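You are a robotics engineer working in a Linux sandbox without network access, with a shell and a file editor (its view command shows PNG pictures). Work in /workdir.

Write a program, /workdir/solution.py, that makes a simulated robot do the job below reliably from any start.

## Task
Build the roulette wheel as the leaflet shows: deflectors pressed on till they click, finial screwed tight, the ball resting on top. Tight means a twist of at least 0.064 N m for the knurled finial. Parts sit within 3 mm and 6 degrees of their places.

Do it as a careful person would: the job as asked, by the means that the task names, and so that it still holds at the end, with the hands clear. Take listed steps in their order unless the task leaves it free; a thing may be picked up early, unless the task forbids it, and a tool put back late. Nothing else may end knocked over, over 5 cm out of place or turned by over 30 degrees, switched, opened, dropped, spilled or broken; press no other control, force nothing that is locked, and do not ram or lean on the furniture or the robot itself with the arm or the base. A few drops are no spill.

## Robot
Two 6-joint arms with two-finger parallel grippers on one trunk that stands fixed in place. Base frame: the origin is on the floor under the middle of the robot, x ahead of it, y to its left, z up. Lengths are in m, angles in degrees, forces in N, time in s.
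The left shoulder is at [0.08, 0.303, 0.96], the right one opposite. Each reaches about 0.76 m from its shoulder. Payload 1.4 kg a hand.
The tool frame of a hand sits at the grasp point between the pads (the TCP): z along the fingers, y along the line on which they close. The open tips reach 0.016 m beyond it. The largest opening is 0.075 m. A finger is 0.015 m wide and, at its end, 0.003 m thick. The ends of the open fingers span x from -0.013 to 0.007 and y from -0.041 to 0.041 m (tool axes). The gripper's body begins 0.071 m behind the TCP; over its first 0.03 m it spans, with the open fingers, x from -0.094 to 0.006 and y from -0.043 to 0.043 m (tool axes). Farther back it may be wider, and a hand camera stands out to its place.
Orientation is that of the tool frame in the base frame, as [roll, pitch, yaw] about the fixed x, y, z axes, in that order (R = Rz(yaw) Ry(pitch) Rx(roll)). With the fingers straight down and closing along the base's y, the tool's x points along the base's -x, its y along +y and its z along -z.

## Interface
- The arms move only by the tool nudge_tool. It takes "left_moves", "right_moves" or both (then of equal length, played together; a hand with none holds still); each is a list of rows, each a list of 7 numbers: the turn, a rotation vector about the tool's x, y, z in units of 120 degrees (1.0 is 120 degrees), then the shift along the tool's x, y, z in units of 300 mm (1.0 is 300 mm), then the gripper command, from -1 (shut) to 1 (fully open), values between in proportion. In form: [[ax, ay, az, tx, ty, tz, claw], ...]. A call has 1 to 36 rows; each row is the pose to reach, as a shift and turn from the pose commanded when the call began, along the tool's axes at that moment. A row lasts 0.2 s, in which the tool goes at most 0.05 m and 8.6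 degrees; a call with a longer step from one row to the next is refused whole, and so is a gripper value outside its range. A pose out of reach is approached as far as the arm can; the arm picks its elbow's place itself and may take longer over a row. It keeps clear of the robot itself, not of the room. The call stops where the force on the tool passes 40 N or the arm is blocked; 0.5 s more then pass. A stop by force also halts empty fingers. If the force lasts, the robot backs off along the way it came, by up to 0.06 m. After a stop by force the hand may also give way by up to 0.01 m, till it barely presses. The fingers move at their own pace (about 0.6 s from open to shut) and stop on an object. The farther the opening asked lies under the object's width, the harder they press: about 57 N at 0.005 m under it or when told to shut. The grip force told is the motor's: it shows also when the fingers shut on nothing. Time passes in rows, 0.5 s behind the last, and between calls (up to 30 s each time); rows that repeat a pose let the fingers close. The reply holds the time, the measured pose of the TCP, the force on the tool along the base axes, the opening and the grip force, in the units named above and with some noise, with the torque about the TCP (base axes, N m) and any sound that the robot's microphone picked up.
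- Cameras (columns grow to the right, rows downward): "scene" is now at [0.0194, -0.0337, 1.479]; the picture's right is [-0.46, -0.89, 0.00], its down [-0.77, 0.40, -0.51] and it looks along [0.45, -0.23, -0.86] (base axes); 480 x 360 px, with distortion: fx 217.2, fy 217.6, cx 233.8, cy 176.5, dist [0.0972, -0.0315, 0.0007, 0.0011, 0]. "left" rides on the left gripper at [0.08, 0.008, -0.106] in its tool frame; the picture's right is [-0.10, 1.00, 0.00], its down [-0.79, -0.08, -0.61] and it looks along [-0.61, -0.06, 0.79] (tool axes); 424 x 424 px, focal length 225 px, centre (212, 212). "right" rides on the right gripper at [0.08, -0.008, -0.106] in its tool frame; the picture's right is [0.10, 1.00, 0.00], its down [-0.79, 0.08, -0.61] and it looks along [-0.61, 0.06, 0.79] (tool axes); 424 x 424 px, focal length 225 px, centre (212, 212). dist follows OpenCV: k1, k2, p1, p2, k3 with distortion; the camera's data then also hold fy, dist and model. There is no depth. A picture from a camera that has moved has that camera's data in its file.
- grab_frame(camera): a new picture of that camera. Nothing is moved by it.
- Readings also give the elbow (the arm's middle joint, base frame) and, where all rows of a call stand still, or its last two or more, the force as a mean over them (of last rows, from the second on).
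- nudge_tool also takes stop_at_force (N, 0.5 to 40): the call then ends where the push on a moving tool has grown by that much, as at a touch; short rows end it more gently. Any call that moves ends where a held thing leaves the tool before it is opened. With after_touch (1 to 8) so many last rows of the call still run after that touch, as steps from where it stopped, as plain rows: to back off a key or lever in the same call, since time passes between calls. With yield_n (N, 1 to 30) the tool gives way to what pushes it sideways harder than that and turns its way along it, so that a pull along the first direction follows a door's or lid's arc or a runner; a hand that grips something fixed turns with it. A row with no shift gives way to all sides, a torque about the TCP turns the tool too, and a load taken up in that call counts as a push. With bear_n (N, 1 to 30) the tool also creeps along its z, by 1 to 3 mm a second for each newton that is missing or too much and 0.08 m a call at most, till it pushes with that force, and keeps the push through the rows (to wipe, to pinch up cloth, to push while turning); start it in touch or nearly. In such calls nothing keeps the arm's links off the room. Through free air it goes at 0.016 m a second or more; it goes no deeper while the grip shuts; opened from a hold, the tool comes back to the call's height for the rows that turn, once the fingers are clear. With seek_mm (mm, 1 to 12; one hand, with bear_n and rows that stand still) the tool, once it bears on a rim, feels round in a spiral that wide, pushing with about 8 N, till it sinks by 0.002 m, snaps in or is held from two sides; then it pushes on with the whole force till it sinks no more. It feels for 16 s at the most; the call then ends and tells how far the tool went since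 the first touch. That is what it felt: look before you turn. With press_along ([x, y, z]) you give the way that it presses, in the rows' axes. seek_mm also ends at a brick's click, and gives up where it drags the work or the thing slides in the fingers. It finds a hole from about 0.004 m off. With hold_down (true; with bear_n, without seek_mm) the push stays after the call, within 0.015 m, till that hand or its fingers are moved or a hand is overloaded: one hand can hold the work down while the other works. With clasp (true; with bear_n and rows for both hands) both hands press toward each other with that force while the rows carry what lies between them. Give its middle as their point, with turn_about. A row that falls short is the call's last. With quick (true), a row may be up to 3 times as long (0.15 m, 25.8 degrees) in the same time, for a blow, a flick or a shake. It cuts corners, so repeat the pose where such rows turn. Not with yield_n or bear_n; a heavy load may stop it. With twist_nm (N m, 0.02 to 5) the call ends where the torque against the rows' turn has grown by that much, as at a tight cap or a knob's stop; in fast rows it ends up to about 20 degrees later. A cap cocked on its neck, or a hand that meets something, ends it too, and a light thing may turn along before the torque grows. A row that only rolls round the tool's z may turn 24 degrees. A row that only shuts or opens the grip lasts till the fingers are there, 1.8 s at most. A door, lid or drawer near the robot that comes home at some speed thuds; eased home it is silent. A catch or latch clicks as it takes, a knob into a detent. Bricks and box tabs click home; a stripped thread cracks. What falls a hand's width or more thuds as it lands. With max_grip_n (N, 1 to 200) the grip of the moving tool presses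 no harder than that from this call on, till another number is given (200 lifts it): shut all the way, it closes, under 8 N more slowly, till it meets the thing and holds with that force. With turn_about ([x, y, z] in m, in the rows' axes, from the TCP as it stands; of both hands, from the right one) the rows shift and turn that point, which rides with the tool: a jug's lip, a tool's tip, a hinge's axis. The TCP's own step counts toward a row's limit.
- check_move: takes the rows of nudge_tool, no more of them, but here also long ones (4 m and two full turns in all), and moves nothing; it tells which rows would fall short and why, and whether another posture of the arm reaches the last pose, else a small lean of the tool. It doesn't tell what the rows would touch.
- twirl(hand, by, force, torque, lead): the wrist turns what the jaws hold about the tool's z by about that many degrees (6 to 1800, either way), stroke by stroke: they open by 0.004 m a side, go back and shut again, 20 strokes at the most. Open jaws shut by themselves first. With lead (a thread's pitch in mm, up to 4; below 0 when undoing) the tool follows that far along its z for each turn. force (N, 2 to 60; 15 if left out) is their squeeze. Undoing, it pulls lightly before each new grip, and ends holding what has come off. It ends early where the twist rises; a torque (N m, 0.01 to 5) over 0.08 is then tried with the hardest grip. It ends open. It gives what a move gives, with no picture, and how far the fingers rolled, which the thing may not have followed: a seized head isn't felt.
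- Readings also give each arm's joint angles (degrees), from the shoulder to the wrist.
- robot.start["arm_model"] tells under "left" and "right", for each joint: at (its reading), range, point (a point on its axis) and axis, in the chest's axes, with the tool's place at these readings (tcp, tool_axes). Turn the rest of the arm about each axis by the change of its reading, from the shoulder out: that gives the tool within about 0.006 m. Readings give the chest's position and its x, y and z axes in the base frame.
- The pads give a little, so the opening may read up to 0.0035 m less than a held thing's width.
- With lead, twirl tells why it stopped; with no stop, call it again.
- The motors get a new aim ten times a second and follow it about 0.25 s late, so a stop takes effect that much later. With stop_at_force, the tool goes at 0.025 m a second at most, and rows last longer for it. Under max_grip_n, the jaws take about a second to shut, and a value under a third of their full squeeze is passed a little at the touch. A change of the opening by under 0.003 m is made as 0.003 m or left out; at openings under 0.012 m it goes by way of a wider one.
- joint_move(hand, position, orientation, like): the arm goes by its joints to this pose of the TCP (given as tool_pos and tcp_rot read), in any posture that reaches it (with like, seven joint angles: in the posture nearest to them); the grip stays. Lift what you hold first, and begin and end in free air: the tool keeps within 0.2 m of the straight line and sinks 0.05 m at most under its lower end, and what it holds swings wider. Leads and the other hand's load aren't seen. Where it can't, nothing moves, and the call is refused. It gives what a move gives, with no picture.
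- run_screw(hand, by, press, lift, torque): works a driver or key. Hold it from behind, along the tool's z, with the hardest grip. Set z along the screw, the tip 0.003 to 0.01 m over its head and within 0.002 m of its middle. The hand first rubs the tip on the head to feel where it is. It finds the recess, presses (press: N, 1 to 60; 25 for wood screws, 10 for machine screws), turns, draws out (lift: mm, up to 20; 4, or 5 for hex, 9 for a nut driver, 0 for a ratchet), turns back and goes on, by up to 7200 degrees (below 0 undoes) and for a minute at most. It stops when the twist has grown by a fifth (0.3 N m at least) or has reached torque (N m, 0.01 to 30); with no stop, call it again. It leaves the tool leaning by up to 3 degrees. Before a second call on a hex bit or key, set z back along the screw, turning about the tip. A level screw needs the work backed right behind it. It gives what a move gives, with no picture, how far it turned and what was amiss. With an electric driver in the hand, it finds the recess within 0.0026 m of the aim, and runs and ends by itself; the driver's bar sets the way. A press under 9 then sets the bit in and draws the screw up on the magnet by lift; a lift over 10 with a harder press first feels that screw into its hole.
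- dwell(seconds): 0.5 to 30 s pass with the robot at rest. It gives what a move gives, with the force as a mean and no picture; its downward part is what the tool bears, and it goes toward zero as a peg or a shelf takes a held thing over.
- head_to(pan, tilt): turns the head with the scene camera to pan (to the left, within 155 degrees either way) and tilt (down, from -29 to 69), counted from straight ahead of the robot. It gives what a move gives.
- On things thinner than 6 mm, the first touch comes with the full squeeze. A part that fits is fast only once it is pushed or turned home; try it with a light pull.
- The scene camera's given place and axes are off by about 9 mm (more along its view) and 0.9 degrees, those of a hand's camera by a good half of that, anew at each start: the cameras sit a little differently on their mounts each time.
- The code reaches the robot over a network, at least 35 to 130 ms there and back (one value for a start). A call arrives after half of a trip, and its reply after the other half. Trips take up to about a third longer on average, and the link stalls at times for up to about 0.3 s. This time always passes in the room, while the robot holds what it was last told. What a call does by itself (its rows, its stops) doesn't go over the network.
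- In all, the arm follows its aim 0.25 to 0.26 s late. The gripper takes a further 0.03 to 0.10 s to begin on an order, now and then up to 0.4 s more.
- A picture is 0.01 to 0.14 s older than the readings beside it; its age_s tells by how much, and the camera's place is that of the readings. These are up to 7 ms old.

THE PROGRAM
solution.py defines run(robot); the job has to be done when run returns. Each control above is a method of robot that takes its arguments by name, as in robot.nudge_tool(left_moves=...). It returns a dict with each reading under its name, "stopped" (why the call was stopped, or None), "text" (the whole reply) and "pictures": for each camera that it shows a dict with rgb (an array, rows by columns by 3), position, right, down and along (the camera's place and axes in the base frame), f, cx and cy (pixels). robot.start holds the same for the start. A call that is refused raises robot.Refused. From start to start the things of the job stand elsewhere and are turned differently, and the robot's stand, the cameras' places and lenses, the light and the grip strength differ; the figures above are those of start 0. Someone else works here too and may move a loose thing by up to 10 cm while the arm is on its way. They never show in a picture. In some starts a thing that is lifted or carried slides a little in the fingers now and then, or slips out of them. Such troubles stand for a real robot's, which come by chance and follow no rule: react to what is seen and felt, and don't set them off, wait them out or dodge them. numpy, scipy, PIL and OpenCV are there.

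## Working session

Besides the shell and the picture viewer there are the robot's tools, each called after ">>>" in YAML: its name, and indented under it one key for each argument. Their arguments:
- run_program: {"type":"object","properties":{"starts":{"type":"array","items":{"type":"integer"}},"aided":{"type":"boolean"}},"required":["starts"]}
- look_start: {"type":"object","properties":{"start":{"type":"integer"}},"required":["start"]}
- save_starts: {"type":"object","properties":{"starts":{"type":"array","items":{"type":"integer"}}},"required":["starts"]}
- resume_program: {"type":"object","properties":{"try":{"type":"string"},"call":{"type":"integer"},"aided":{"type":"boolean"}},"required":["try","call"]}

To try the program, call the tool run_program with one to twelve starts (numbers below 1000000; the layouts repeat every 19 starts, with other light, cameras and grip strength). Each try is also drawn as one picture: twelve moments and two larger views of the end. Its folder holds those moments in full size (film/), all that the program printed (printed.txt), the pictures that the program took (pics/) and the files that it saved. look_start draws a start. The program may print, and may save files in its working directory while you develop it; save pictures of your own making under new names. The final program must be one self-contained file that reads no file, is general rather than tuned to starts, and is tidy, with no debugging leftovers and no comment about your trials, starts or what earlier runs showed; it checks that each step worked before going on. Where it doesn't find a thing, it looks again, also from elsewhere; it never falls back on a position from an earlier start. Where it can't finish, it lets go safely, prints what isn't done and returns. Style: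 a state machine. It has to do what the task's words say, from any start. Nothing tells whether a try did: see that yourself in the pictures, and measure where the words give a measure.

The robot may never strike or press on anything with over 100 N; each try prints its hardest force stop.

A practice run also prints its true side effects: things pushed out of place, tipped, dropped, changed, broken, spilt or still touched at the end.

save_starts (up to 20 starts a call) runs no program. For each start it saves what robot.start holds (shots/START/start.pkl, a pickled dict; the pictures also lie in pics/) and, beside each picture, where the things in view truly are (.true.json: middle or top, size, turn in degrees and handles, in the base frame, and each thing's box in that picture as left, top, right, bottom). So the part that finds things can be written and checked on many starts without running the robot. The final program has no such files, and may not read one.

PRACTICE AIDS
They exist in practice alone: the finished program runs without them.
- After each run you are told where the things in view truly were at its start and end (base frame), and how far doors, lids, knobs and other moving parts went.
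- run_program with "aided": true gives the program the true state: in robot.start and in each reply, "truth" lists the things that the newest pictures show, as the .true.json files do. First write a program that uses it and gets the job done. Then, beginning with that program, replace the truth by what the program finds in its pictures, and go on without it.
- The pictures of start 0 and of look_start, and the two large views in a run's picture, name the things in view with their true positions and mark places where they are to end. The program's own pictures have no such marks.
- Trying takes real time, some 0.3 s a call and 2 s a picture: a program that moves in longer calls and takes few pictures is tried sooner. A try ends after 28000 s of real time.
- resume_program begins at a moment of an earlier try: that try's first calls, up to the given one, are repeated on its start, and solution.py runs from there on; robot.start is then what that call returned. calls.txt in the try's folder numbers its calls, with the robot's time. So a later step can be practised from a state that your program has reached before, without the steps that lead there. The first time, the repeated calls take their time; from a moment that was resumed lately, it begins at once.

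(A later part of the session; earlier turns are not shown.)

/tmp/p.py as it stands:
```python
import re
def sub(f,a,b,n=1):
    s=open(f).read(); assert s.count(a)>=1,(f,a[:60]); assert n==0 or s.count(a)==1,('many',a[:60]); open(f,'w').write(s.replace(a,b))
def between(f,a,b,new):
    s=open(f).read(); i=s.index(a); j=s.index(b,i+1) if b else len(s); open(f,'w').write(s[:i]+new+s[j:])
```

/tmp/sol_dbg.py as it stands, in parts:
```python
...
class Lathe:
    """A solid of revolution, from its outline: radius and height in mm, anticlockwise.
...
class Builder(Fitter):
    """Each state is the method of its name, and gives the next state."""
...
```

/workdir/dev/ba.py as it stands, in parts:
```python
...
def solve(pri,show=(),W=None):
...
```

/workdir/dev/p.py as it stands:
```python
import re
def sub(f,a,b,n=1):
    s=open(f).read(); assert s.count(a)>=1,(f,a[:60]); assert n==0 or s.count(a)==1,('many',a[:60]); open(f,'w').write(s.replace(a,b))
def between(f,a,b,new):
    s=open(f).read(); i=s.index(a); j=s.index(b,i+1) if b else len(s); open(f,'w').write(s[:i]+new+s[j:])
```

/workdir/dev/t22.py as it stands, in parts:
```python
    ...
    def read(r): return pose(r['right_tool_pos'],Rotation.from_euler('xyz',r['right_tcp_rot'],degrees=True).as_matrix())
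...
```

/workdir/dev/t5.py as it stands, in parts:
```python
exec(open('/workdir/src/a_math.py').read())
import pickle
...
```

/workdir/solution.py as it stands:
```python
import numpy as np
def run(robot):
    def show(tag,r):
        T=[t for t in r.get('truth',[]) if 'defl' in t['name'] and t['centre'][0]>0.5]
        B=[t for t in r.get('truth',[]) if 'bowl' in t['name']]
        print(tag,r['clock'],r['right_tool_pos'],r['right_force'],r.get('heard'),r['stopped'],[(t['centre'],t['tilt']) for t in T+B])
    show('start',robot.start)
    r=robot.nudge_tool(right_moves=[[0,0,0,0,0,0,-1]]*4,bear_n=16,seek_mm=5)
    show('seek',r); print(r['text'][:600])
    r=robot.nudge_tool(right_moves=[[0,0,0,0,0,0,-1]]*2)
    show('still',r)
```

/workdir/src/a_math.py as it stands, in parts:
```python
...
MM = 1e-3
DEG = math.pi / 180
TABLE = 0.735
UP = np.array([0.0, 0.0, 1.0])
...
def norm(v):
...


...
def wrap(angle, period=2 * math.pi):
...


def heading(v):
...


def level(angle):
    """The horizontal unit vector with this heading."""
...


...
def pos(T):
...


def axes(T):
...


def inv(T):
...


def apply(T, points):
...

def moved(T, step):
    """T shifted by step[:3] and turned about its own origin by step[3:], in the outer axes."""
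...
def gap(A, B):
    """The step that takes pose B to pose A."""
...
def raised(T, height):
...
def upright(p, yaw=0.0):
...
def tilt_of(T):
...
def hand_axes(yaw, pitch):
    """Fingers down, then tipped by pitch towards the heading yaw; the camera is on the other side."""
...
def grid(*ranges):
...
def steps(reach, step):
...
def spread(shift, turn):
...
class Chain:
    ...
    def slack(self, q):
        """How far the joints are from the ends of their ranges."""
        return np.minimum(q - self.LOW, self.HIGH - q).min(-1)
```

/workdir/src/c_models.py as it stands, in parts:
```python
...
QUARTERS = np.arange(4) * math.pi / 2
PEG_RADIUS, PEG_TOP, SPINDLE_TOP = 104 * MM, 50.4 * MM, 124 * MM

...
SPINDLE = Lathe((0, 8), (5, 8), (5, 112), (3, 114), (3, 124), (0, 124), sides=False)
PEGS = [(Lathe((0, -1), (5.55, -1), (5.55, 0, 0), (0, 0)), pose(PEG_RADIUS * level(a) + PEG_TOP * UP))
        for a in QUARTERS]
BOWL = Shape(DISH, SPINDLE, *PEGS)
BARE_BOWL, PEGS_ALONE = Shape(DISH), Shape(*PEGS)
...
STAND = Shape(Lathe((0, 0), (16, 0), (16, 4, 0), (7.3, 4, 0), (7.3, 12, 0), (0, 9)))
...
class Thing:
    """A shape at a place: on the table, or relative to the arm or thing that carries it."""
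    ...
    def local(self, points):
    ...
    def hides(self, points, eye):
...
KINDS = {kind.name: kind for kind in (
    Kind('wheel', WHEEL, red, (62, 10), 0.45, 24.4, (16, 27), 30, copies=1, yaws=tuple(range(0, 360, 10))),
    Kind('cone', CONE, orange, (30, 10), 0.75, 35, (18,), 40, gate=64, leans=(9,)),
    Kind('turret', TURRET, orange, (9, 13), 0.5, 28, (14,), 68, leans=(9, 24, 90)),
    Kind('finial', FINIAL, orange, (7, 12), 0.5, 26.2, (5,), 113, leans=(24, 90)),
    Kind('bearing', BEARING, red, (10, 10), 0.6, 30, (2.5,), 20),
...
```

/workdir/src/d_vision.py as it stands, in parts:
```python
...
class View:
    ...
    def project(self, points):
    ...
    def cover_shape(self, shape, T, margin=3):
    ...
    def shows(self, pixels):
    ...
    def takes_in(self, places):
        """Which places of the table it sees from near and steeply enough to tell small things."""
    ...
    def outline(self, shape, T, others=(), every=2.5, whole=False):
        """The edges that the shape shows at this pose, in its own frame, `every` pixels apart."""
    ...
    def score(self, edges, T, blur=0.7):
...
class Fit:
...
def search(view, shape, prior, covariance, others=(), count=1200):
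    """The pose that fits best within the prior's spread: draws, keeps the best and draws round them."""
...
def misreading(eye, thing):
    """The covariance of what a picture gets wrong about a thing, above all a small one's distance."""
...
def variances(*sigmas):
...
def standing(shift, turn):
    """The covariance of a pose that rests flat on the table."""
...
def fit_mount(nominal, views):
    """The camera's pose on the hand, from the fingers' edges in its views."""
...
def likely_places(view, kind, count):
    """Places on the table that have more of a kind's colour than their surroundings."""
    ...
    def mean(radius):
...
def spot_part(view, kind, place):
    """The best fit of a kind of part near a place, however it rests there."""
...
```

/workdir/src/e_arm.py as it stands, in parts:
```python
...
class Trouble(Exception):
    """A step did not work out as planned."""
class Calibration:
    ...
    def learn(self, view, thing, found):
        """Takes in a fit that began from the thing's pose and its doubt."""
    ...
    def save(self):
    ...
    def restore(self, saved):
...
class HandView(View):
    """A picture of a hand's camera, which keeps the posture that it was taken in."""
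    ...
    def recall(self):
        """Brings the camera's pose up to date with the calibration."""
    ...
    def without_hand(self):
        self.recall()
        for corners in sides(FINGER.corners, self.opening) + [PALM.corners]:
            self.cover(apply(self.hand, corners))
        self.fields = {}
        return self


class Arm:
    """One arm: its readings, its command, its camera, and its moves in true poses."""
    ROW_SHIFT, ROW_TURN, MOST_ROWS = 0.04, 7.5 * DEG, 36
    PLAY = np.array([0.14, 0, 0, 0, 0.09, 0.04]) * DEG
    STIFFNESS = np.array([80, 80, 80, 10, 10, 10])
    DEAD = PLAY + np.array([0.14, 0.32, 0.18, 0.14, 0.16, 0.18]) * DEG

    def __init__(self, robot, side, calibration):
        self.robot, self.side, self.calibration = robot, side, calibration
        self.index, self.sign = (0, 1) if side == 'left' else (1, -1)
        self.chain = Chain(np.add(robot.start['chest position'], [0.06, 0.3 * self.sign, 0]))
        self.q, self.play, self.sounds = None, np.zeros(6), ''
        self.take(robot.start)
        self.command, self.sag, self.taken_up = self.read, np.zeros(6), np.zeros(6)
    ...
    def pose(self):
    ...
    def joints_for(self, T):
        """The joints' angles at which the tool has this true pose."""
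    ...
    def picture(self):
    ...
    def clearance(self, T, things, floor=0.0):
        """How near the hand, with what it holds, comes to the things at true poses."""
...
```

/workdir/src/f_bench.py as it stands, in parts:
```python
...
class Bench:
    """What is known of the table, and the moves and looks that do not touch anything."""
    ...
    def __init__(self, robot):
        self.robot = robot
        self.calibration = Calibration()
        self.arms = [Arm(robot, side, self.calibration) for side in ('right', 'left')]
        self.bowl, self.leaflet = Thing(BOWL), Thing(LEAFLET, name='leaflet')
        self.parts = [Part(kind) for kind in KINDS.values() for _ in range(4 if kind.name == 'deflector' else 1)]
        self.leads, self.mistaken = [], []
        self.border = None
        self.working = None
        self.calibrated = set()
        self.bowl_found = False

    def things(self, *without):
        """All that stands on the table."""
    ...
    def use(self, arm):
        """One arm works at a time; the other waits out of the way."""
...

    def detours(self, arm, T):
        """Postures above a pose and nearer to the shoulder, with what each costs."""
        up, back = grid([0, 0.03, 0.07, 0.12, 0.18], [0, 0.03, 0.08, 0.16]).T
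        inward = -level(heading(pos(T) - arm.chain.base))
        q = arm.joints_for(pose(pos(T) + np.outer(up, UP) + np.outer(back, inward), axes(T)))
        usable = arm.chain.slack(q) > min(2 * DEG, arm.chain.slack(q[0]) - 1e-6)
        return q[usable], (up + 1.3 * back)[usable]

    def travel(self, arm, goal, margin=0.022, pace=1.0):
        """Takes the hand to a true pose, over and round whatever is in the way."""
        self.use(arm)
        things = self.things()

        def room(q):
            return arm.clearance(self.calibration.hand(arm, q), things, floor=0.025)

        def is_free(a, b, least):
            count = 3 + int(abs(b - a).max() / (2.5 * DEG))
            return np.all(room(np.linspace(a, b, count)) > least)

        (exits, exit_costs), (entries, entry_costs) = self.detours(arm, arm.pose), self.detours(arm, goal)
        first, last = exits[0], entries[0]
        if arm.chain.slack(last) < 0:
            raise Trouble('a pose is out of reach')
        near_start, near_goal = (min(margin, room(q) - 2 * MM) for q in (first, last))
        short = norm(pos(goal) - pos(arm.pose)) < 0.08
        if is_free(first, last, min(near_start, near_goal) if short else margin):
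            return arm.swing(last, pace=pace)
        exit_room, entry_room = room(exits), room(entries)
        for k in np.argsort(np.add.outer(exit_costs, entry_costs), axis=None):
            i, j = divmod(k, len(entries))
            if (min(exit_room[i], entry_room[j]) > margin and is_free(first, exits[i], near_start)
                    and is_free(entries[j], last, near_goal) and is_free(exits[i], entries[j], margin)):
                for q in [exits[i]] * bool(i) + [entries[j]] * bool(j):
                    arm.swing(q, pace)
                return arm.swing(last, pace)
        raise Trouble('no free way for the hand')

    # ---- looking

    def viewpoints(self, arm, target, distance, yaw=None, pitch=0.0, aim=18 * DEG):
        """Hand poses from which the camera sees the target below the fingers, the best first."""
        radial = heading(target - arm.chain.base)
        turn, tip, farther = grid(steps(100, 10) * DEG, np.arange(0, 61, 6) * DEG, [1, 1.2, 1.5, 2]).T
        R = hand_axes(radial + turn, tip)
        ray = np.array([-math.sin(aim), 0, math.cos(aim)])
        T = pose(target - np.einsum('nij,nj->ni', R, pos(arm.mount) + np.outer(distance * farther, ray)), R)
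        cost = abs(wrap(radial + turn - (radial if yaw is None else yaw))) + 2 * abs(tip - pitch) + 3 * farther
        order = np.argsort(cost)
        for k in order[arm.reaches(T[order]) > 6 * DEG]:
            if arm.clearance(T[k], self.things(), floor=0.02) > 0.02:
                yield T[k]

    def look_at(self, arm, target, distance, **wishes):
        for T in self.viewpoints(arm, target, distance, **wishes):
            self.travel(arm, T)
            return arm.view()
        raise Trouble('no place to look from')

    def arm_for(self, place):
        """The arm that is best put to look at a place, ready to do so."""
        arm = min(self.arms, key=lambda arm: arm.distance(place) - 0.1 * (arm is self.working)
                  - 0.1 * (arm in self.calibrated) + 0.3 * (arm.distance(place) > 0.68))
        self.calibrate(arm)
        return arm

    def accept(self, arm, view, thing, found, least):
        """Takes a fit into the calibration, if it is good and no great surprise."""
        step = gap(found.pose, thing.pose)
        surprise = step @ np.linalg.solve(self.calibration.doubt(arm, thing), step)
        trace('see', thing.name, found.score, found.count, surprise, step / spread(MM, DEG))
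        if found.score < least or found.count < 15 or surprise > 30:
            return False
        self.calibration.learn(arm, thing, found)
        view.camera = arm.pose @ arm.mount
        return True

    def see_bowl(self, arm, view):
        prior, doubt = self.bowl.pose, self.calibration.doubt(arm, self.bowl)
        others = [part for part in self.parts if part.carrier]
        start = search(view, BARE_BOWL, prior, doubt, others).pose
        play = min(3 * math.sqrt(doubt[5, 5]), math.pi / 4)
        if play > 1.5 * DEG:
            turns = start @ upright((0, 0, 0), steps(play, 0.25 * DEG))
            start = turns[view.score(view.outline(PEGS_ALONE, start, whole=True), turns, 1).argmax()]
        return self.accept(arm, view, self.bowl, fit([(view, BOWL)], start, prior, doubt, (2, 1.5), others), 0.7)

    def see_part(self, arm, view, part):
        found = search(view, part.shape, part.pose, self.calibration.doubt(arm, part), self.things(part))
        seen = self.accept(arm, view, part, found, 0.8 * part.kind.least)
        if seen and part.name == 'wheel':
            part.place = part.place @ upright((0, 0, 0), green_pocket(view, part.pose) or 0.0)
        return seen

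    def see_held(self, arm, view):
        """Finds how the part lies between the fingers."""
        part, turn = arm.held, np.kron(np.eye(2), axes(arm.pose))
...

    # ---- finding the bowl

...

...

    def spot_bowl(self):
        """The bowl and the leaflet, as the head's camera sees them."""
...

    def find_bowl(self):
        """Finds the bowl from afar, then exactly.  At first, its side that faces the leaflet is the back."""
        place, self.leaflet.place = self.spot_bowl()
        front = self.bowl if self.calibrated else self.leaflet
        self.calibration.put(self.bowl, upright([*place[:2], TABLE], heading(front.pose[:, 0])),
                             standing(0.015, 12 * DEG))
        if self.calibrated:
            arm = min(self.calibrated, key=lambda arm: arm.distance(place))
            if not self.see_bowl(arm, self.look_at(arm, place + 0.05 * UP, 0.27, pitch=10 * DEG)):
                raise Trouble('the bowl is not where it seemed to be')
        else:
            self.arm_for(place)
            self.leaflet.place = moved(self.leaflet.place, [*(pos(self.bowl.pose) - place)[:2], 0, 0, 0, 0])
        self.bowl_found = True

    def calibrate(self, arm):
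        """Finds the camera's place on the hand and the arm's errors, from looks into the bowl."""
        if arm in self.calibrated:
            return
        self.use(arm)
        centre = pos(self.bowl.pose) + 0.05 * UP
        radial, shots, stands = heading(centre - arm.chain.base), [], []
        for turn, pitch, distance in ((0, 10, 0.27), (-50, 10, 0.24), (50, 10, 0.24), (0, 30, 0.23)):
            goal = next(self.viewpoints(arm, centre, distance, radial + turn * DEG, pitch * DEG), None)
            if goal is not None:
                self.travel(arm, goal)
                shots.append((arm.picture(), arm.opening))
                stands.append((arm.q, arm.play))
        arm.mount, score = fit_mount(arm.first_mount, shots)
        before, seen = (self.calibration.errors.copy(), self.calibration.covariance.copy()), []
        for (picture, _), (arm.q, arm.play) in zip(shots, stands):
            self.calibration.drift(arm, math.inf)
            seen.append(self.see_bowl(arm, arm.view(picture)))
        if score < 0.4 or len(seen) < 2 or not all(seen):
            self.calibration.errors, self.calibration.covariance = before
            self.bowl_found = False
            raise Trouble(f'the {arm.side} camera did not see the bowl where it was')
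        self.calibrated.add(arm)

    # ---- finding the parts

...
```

```bash
cd /workdir && mkdir -p dev/bak && cp runs/032_start3/solution.py dev/bak/sol_032.py && cat > /tmp/e.py <<'EOF'
exec(open('/workdir/dev/p.py').read())
f='src/a_math.py'
sub(f,'''        return np.minimum(q - self.LOW, self.HIGH - q).min(-1)
''','''        return np.minimum(q - self.LOW, self.HIGH - q).min(-1)

    @staticmethod
    def strain(q):
        """A cost for a nearly straight elbow, at which the joints' friction reads as a great force."""
        return (np.maximum(52 * DEG - q[..., 2], 0) / (16 * DEG)) ** 2
''')
f='src/c_models.py'
sub(f,'''PEGS = [(Lathe((0, -1), (5.55, -1), (5.55, 0, 0), (0, 0)), pose(PEG_RADIUS * level(a) + PEG_TOP * UP))
        for a in QUARTERS]''','''PEGS = [(Lathe((0, -1), (5.55, -1), (5.55, 0, 0), (0, 0)), pose(PEG_RADIUS * level(a) + PEG_BASE * UP))
        for a in QUARTERS]''')
sub(f,"PEG_RADIUS, PEG_TOP,","PEG_RADIUS, PEG_BASE,")
f='src/f_bench.py'
between(f,"    def detours(self","    def travel(",'''    def detours(self, arm, T):
        """Postures above a pose and nearer to the shoulder, with what each costs."""
        up, back = grid([0, 0.03, 0.07, 0.12, 0.18], [0, 0.03, 0.08, 0.16]).T
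        inward = -level(heading(pos(T) - arm.chain.base))
        q = arm.joints_for(pose(pos(T) + np.outer(up, UP) + np.outer(back, inward), axes(T)))
        usable = arm.chain.slack(q) > min(2 * DEG, arm.chain.slack(q[0]) - 1e-6)
        strain = np.maximum(arm.chain.strain(q) - arm.chain.strain(q[0]), 0)
        return q[usable], (up + 1.3 * back + 0.2 * strain)[usable]

''')
between(f,"    # ---- looking","    # ---- finding the bowl",'''    # ---- looking

    def viewpoints(self, arm, target, distance, yaw=None, pitch=0.0, aim=18 * DEG):
        """Hand poses from which the camera sees the target below the fingers, the best first."""
        radial = heading(target - arm.chain.base)
        turn, tip, farther = grid(steps(120, 10) * DEG, np.arange(0, 61, 6) * DEG, [1, 1.2, 1.5, 2]).T
        R = hand_axes(radial + turn, tip)
        ray = np.array([-math.sin(aim), 0, math.cos(aim)])
        T = pose(target - np.einsum('nij,nj->ni', R, pos(arm.mount) + np.outer(distance * farther, ray)), R)
        q = arm.joints_for(T)
        order = np.argsort(abs(wrap(radial + turn - (radial if yaw is None else yaw))) + 2 * abs(tip - pitch)
                           + 3 * farther + arm.chain.strain(q))
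        screens = [Thing(BARE_BOWL, self.bowl.pose), self.leaflet]
        for k in order[(arm.chain.slack(q[order]) > 6 * DEG) & (q[order, 2] > 38 * DEG)]:
            eye = pos(T[k] @ arm.mount)
            if (not any(screen.hides(target[None], eye)[0] for screen in screens)
                    and arm.clearance(T[k], self.things(), floor=0.025) > 0.022):
                yield T[k]

    def look_at(self, arm, target, distance, **wishes):
        for T in self.viewpoints(arm, target, distance, **wishes):
            self.travel(arm, T)
            return arm.view()
        raise Trouble('no place to look from')

    def arm_for(self, place):
        """The arm that is best put to look at a place, ready to do so."""
        arm = min(self.arms, key=lambda arm: arm.distance(place) - 0.1 * (arm is self.working)
                  - 0.1 * (arm in self.calibrated) + 0.3 * (arm.distance(place) > 0.68))
        self.calibrate(arm)
        return arm

    def accept(self, view, thing, found, least):
        """Takes a fit into the calibration, if it is good and no great surprise."""
        step = gap(found.pose, thing.pose)
        surprise = step @ np.linalg.solve(self.calibration.doubt(view, thing), step)
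        trace('see', thing.name, found.score, found.count, surprise, step / spread(MM, DEG))
        if found.score < least or found.count < 15 or surprise > 30:
            return False
        self.calibration.learn(view, thing, found)
        return True

    def see_bowl(self, view):
        doubt, prior = self.calibration.doubt(view, self.bowl), self.bowl.pose
        others = [part for part in self.parts if part.carrier]
        start = search(view, BARE_BOWL, prior, doubt, others).pose
        play = min(3 / math.sqrt(np.linalg.inv(doubt)[5, 5]), math.pi / 4)
        if play > 2.5 * DEG:
            turns = steps(play, 0.25 * DEG)
            pegs = view.outline(PEGS_ALONE, start, whole=True)
            scores = view.score(pegs, start @ upright((0, 0, 0), turns), 1) - 0.1 * (turns / play) ** 2
            start = start @ upright((0, 0, 0), turns[scores.argmax()])
        return self.accept(view, self.bowl, fit([(view, BOWL)], start, prior, doubt, (2, 1.5), others), 0.7)

    def see(self, view, thing):
        """Tells whether a view shows a thing at about its place, and learns from that."""
        if thing is self.bowl:
            return self.see_bowl(view)
        found = search(view, thing.shape, thing.pose, self.calibration.doubt(view, thing), self.things(thing))
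        return self.accept(view, thing, found, 0.7 if thing is self.leaflet else thing.kind.least)

    def see_held(self, view):
        """Finds how the part lies between the fingers."""
        part, turn = view.arm.held, np.kron(np.eye(2), axes(view.hand))
        prior = view.hand @ part.gripped
        play = turn @ variances(np.array([1.5, 0.4, 0.8]) * MM, np.array([0.4, 2, 1.5]) * DEG) @ turn.T
        doubt = play + misreading(view.eye, part)
        found = search(view, part.shape, prior, doubt)
        part.place = inv(view.hand) @ moved(prior, play @ np.linalg.solve(doubt, gap(found.pose, prior)))
        trace('held', found.score, found.count, gap(part.place, part.gripped) / spread(MM, DEG))
        return found.score

''')
between(f,"    def find_bowl(self",None,'''    def find_bowl(self):
        """Finds the bowl from afar, then exactly.  At first, its side that faces the leaflet is the back."""
        place, leaflet = self.spot_bowl()
        if not self.calibrated:
            self.calibration.put(self.leaflet, leaflet, standing(0.015, 3 * DEG))
        front = self.bowl if self.calibrated else self.leaflet
        self.calibration.put(self.bowl, upright([*place[:2], TABLE], heading(front.pose[:, 0])),
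                             standing(0.015, 12 * DEG))
        if self.calibrated:
            arm = min(self.calibrated, key=lambda arm: arm.distance(place))
            if not self.see_bowl(self.look_at(arm, place + 0.05 * UP, 0.27, pitch=10 * DEG)):
                raise Trouble('the bowl is not where it seemed to be')
        else:
            self.arm_for(place)
            self.leaflet.place = moved(leaflet, [*(pos(self.bowl.pose) - place)[:2], 0, 0, 0, 0])
        self.bowl_found = True

    def calibrate(self, arm):
        """Finds the camera's place on the hand and the arm's errors, from looks into the bowl."""
        if arm in self.calibrated:
            return
        self.use(arm)
        centre = pos(self.bowl.pose) + 0.05 * UP
        radial, views = heading(centre - arm.chain.base), []
        for turn, pitch, distance in ((0, 10, 0.27), (-50, 10, 0.24), (50, 10, 0.24), (0, 30, 0.23)):
            goal = next(self.viewpoints(arm, centre, distance, radial + turn * DEG, pitch * DEG), None)
            if goal is not None:
                self.travel(arm, goal)
                views.append(arm.picture())
        saved, (arm.mount, score) = self.calibration.save(), fit_mount(arm.first_mount, views)
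        if score < 0.4 or not all(self.see_bowl(view.without_hand()) for view in views):
            self.calibration.restore(saved)
            self.bowl_found = False
            raise Trouble(f'the {arm.side} camera did not see the bowl where it was')
        self.calibrated.add(arm)

    # ---- finding the parts

    def masked(self, view):
        """The view with all known things left out, after learning from them."""
        for thing in self.things():
            if view.share_in_sight(thing) > 0.3:
                self.see(view, thing)
        for thing in self.things() + [view.arm.held] * bool(view.arm.held):
            self.mask(view, thing)
        return view

    def mask(self, view, thing):
        view.cover_shape(thing.shape, thing.pose, 3 if isinstance(thing, Part) else 5)
        if thing.name == 'ball':
            view.cover_shape(STAND, raised(thing.pose, -0.01))

    def scan(self, centre, radius):
        """Masked views that between them show the table round a place."""
        cells = grid(centre[0] + steps(radius, 0.02), centre[1] + steps(radius, 0.02), [TABLE + 5 * MM])
        cells = cells[(norm(cells - centre) < radius) & (cells[:, 0] > 0.2) & (self.leaflet.local(cells)[:, 1] < -0.1)
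                      & (np.minimum(*[arm.distance(cells) for arm in self.arms]) < 0.77)
                      & (clearance(cells[:, None], self.things()) > 0.015)]
        views, unaimed = [], norm(cells - centre) < 0.47
        while len(views) < 20 and unaimed.any():
            gain = (norm(cells[unaimed, None] - cells) < 0.1) @ (1.3 - norm(cells - centre) / radius)
            if views and gain.max() < 4:
                break
            target = cells[unaimed][gain.argmax()]
            unaimed &= norm(cells - target) > 0.06
            arm = self.arm_for(target)
            goal = next((T for T in self.viewpoints(arm, target, 0.26) if T[2, 3] > TABLE + 0.08), None)
            if goal is not None:
                self.travel(arm, goal)
                view = self.masked(arm.view())
                unseen = ~(view.takes_in(cells) & view.shows(view.project(cells[:, None] + 0.01 * level(QUARTERS))).all(1))
                cells, unaimed, views = cells[unseen], unaimed[unseen], views + [view]
                trace('scan', arm.side, target, len(cells))
        return views

    def look_for_parts(self, centre, radius):
        """Looks for the parts whose places are unknown, round a place."""
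        views = self.scan(centre, radius)
        for kind in KINDS.values():
            lost = [part for part in self.parts if part.kind is kind and part.place is None]
            sightings = [(view, view.spot(kind, place)) for view in views * bool(lost)
                         for place in likely_places(view.without_hand(), kind, 8 if kind.paint is jagged else 3)]
            tried = []
            for view, found in sorted(sightings, key=lambda sighting: -sighting[1].score):
                view.recall()
                T = view.hand @ found.pose
                if (lost and found.score > kind.least and view.shows(view.project(apply(T, kind.shape.centre[None])))[0]
                        and all(norm(pos(T) - other) > 0.012 for other in tried + self.mistaken.get(kind, []))):
                    tried.append(pos(T))
                    if self.confirm(lost[-1], T, view, views):
                        lost.pop()
        if self.border is None:
            self.border = ConvexHull(np.vstack([apply(thing.pose, thing.shape.points)[:, :2]
                                                for thing in self.things()])).equations

    def confirm(self, part, T, first, views):
        """Takes a part to be where the first view seems to show it, if the other views agree."""
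        self.put(part, T, 0.03)
        saved, seen = self.calibration.save(), {}
        found = fit([(first, part.shape)], T, part.pose, self.calibration.doubt(first, part), (1.5, 1.5))
        self.accept(first, part, found, 0)
        others = [view for view in views if view is not first and view.share_in_sight(part) > 0.6]
        for view in sorted(others, key=lambda view: norm(view.eye - part.centre))[:4]:
            seen[view] = self.see(view, part)
        trace('try', part.name, found.score, part.centre, tilt_of(part.pose) / DEG, list(seen.values()))
        if sum(seen.values()) < max(1, len(seen) / 2):
            self.calibration.restore(saved)
            part.place = None
            return False
        trace('found', part.name, found.score, part.centre, tilt_of(part.pose) / DEG)
        for view in views:
            view.recall()
            self.mask(view, part)
        return True

    def put(self, part, T, shift):
        """Notes that a part lies on the table at about this pose; flat, unless it plainly leans."""
        turn = 12 * DEG if 1 < part.kind.copies < 36 else 0.1 * DEG
        if tilt_of(T) > 4 * DEG:
            return self.calibration.put(part, T, variances([shift, shift, 3 * MM, 4 * DEG, 4 * DEG, 4 * DEG]))
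        floor = part.kind.floors[abs(TABLE + part.kind.floors - T[2, 3]).argmin()]
        self.calibration.put(part, upright([*pos(T)[:2], TABLE + floor], heading(T[:, 0])), standing(shift, turn))
''')
sub(f,"self.leads, self.mistaken = [], []","self.leads, self.mistaken = [], {}")
f='src/e_arm.py'
sub(f,'''        self.fields = {}
        return self

''','''        self.fields = {}
        return self

    def share_in_sight(self, thing):
        """How much of a thing's outline lies in the open part of the picture, if it is near enough."""
        self.recall()
        edges = self.outline(thing.shape, thing.pose, every=5, whole=True)
        points = apply(thing.pose, edges[:, :3])
        return np.mean(self.shows(self.project(points)) & (norm(points - self.eye) < 0.5)) if len(points) else 0.0

    def spot(self, kind, place):
        """The best fit of a kind of part near a place, with its pose in the hand's frame."""
        found = spot_part(self, kind, place)
        found.pose = inv(self.hand) @ found.pose
        return found

''')
EOF
python3 /tmp/e.py && cat > dev/dbg.py <<'EOF'

import pickle, time, traceback
np.set_printoptions(linewidth=200,suppress=True,precision=2)
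class Rec:
    def __init__(s,robot): s.r=robot; s.start=robot.start; s.Refused=robot.Refused; s.log=[]; s.pics=0; s.marks=[]
    def __getattr__(s,name):
        def call(**kw):
            try: rep=getattr(s.r,name)(**kw)
            except s.Refused as e: s.log.append((name,kw,{'refused':str(e)},None)); raise
            if name!='grab_frame': rep={k:v for k,v in rep.items() if k!='pictures'}
            s.log.append((name,kw,rep,None))
            if name=='grab_frame': rep['pictures'][kw['camera']]['call']=len(s.log)
            if rep.get('heard'): print('   HEARD',rep['heard'],'call',len(s.log))
            if rep.get('stopped'): print('   STOPPED',str(rep['stopped'])[:80],'call',len(s.log))
            return rep
        return call
_print=print
_LOG=open('log.txt','w')
def print(*a): _print(*a,file=_LOG,flush=True)
def show_truth(robot,name):
    T=[r for n,kw,r,_ in robot.log if n=='grab_frame'][-1].get('truth') or []; bw=[t for t in T if 'bowl' in t['name']]
    for t in T:
        if name in t['name'] and bw and norm(np.subtract(t['centre'],bw[0]['centre'])[:2])<0.15:
            B=upright([*bw[0]['centre'][:2],TABLE],bw[0]['yaw']*DEG); print('  TRUTH',t['name'],(np.array(t['centre'])-pos(B))@axes(B)*1e3,'yaw',t['yaw']-bw[0]['yaw'],'tilt',t['tilt'])
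_verify=Builder.on_verify
def _v(self):
    name=self.carry.part.name; r=_verify(self); show_truth(self.robot,name); return r
Builder.on_verify=_v
_accept=Bench.accept
def _a(self,view,thing,found,*a,**k):
    ROBOT.marks.append((view.call,thing.name,view.camera,thing.pose,found.pose,found.score)); global _CALL; _CALL=view.call
    r=_accept(self,view,thing,found,*a,**k); _CALL=None; return r
Bench.accept=_a; _CALL=None
_held=Bench.see_held
def _h(self,view,*a,**k):
    p=view.arm.held; T=p.pose; r=_held(self,view,*a,**k); ROBOT.marks.append((view.call,p.name,view.camera,T,p.pose,0.0)); return r
Bench.see_held=_h
_init=HandView.__init__
def _i(self,arm,picture): _init(self,arm,picture); self.call=picture.get('call',0)
HandView.__init__=_i
def trace(*items):
    if items[0]=='STATE': items+=('cpu',int(time.process_time()))
    print(*[f'{x:.2f}' if isinstance(x,float) else x for x in items],f'#{_CALL or len(ROBOT.log)}')
def run(robot):
    global ROBOT,B
    ROBOT=Rec(robot); B=Builder(ROBOT)
    try: B.run()
    except Exception: print(traceback.format_exc()); _print(traceback.format_exc()[-400:])
    _print('left',[k.name for k,_ in B.todo],'cpu',int(time.process_time()))
    pickle.dump((robot.start,ROBOT.log,ROBOT.marks),open('log.pkl','wb'))
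EOF
cat > dev/only_survey.py <<'EOF'
Builder.on_choose=lambda self: State.END
EOF
./mk.sh dbg only_survey
```

```text
1993 solution.py
```

>>> run_program:
  starts: [15]
  aided: true

```text
start 15: the program ran to its end; ended at 68 s after 37 calls; force stops 0; side effects: none; picture: runs/034_start15/film.png
truly, at the start (base frame, m): roulette bowl middle [0.375, -0.38, 0.797], turned -90.0 degrees; white spacer middle [0.338, -0.559, 0.741], turned -76.0 degrees; ball bearing middle [0.298, -0.679, 0.74], turned -31.0 degrees; numbered wheel middle [0.444, -0.718, 0.752], turned -169.0 degrees; wooden cone middle [0.325, -0.126, 0.749], turned -59.0 degrees; brass turret middle [0.523, -0.015, 0.747], turned 5.0 degrees; cross handle middle [0.514, -0.181, 0.74], turned -100.0 degrees; red collar middle [0.407, 0.037, 0.738], turned 24.0 degrees; roulette ball middle [0.295, -0.596, 0.753], turned -97.0 degrees; knurled finial middle [0.551, -0.179, 0.748], turned -53.0 degrees; diamond deflector middle [0.575, -0.087, 0.74], turned 179.0 degrees; diamond deflector middle [0.44, -0.081, 0.74], turned 49.0 degrees; diamond deflector middle [0.352, 0.048, 0.74], turned -29.0 degrees; ball stand middle [0.295, -0.596, 0.741], turned -97.0 degrees; brown chip carrier middle [0.506, 0.67, 0.87], turned -60.0 degrees; roulette leaflet middle [0.673, -0.481, 0.868], turned -85.0 degrees
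truly, at the end (base frame, m): roulette bowl middle [0.375, -0.38, 0.797], turned -90.0 degrees; white spacer middle [0.338, -0.559, 0.741], turned -76.0 degrees; ball bearing middle [0.298, -0.679, 0.74], turned -31.0 degrees; numbered wheel middle [0.444, -0.718, 0.752], turned -169.0 degrees; wooden cone middle [0.325, -0.126, 0.749], turned -59.0 degrees; brass turret middle [0.523, -0.015, 0.747], turned 5.0 degrees; cross handle middle [0.514, -0.181, 0.74], turned -100.0 degrees; red collar middle [0.407, 0.037, 0.738], turned 24.0 degrees; roulette ball middle [0.295, -0.596, 0.753], turned -97.0 degrees; knurled finial middle [0.551, -0.179, 0.748], turned -53.0 degrees; diamond deflector middle [0.575, -0.087, 0.74], turned 179.0 degrees; diamond deflector middle [0.44, -0.081, 0.74], turned 49.0 degrees; diamond deflector middle [0.352, 0.048, 0.74], turned -29.0 degrees; ball stand middle [0.295, -0.596, 0.741], turned -97.0 degrees; roulette leaflet middle [0.673, -0.481, 0.868], turned -85.0 degrees
left ['deflector', 'deflector', 'deflector', 'deflector', 'spacer', 'bearing', 'wheel', 'cone', 'turret', 'cross', 'collar', 'finial', 'ball'] cpu 28
```

```bash
cd /workdir; ls; wc -l src/*.py dev/*.py; cat mk.sh; ls runs | tail -5
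```

```text
__pycache__
dev
layouts.txt
mk.sh
pics
runs
shots
solution.py
src
start0
   200 src/a_math.py
     4 src/a_trace.py
   154 src/b_shapes.py
   193 src/c_models.py
   313 src/d_vision.py
   259 src/e_arm.py
   296 src/f_bench.py
   230 src/h_handling.py
   151 src/k_fitting.py
   142 src/z_machine.py
    46 dev/aid.py
    49 dev/ba.py
    65 dev/bowlba.py
    10 dev/data.py
    50 dev/dbg.py
    56 dev/det.py
    12 dev/e1.py
    20 dev/e2.py
    18 dev/e3.py
    15 dev/e4.py
    32 dev/e5.py
    26 dev/e6.py
    48 dev/edges.py
    22 dev/eng.py
    10 dev/env.py
    30 dev/errfit.py
    33 dev/gripba.py
    51 dev/gripba2.py
    29 dev/kin.py
    35 dev/lib0.py
    10 dev/mv.py
     1 dev/only_survey.py
    25 dev/ov.py
     5 dev/p.py
    35 dev/prof.py
    12 dev/rec.py
    40 dev/replay.py
    25 dev/rp.py
    42 dev/slam.py
    17 dev/sv.py
    23 dev/t10.py
    15 dev/t11.py
    18 dev/t12.py
     7 dev/t13.py
     9 dev/t2.py
    10 dev/t20.py
    14 dev/t21.py
    19 dev/t22.py
     9 dev/t23.py
    16 dev/t24.py
    16 dev/t25.py
    10 dev/t26.py
     4 dev/t27.py
    13 dev/t28.py
    15 dev/t29.py
    13 dev/t3.py
    23 dev/t30.py
    12 dev/t31.py
    11 dev/t32.py
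    24 dev/t33.py
    14 dev/t34.py
    17 dev/t35.py
    13 dev/t4.py
    17 dev/t5.py
     9 dev/t6.py
    10 dev/t7.py
    15 dev/t8.py
     9 dev/t9.py
    29 dev/t_kin.py
    13 dev/tr.py
    32 dev/x1.py
    20 dev/x10.py
    20 dev/x2.py
    13 dev/x3.py
    42 dev/x4.py
    11 dev/x5.py
    26 dev/x6.py
    13 dev/x7.py
    34 dev/x8.py
    16 dev/x9.py
     9 dev/zoom.py
  3474 total
#!/bin/bash
# usage: mk.sh [dev files...]   builds solution.py
cd /workdir
cat src/[a-z]_*.py > solution.py
for f in "$@"; do cat dev/$f.py >> solution.py; done
python3 -m py_compile solution.py && wc -l solution.py
032_start3
032_start8
032_start9
033_start8
034_start15
```

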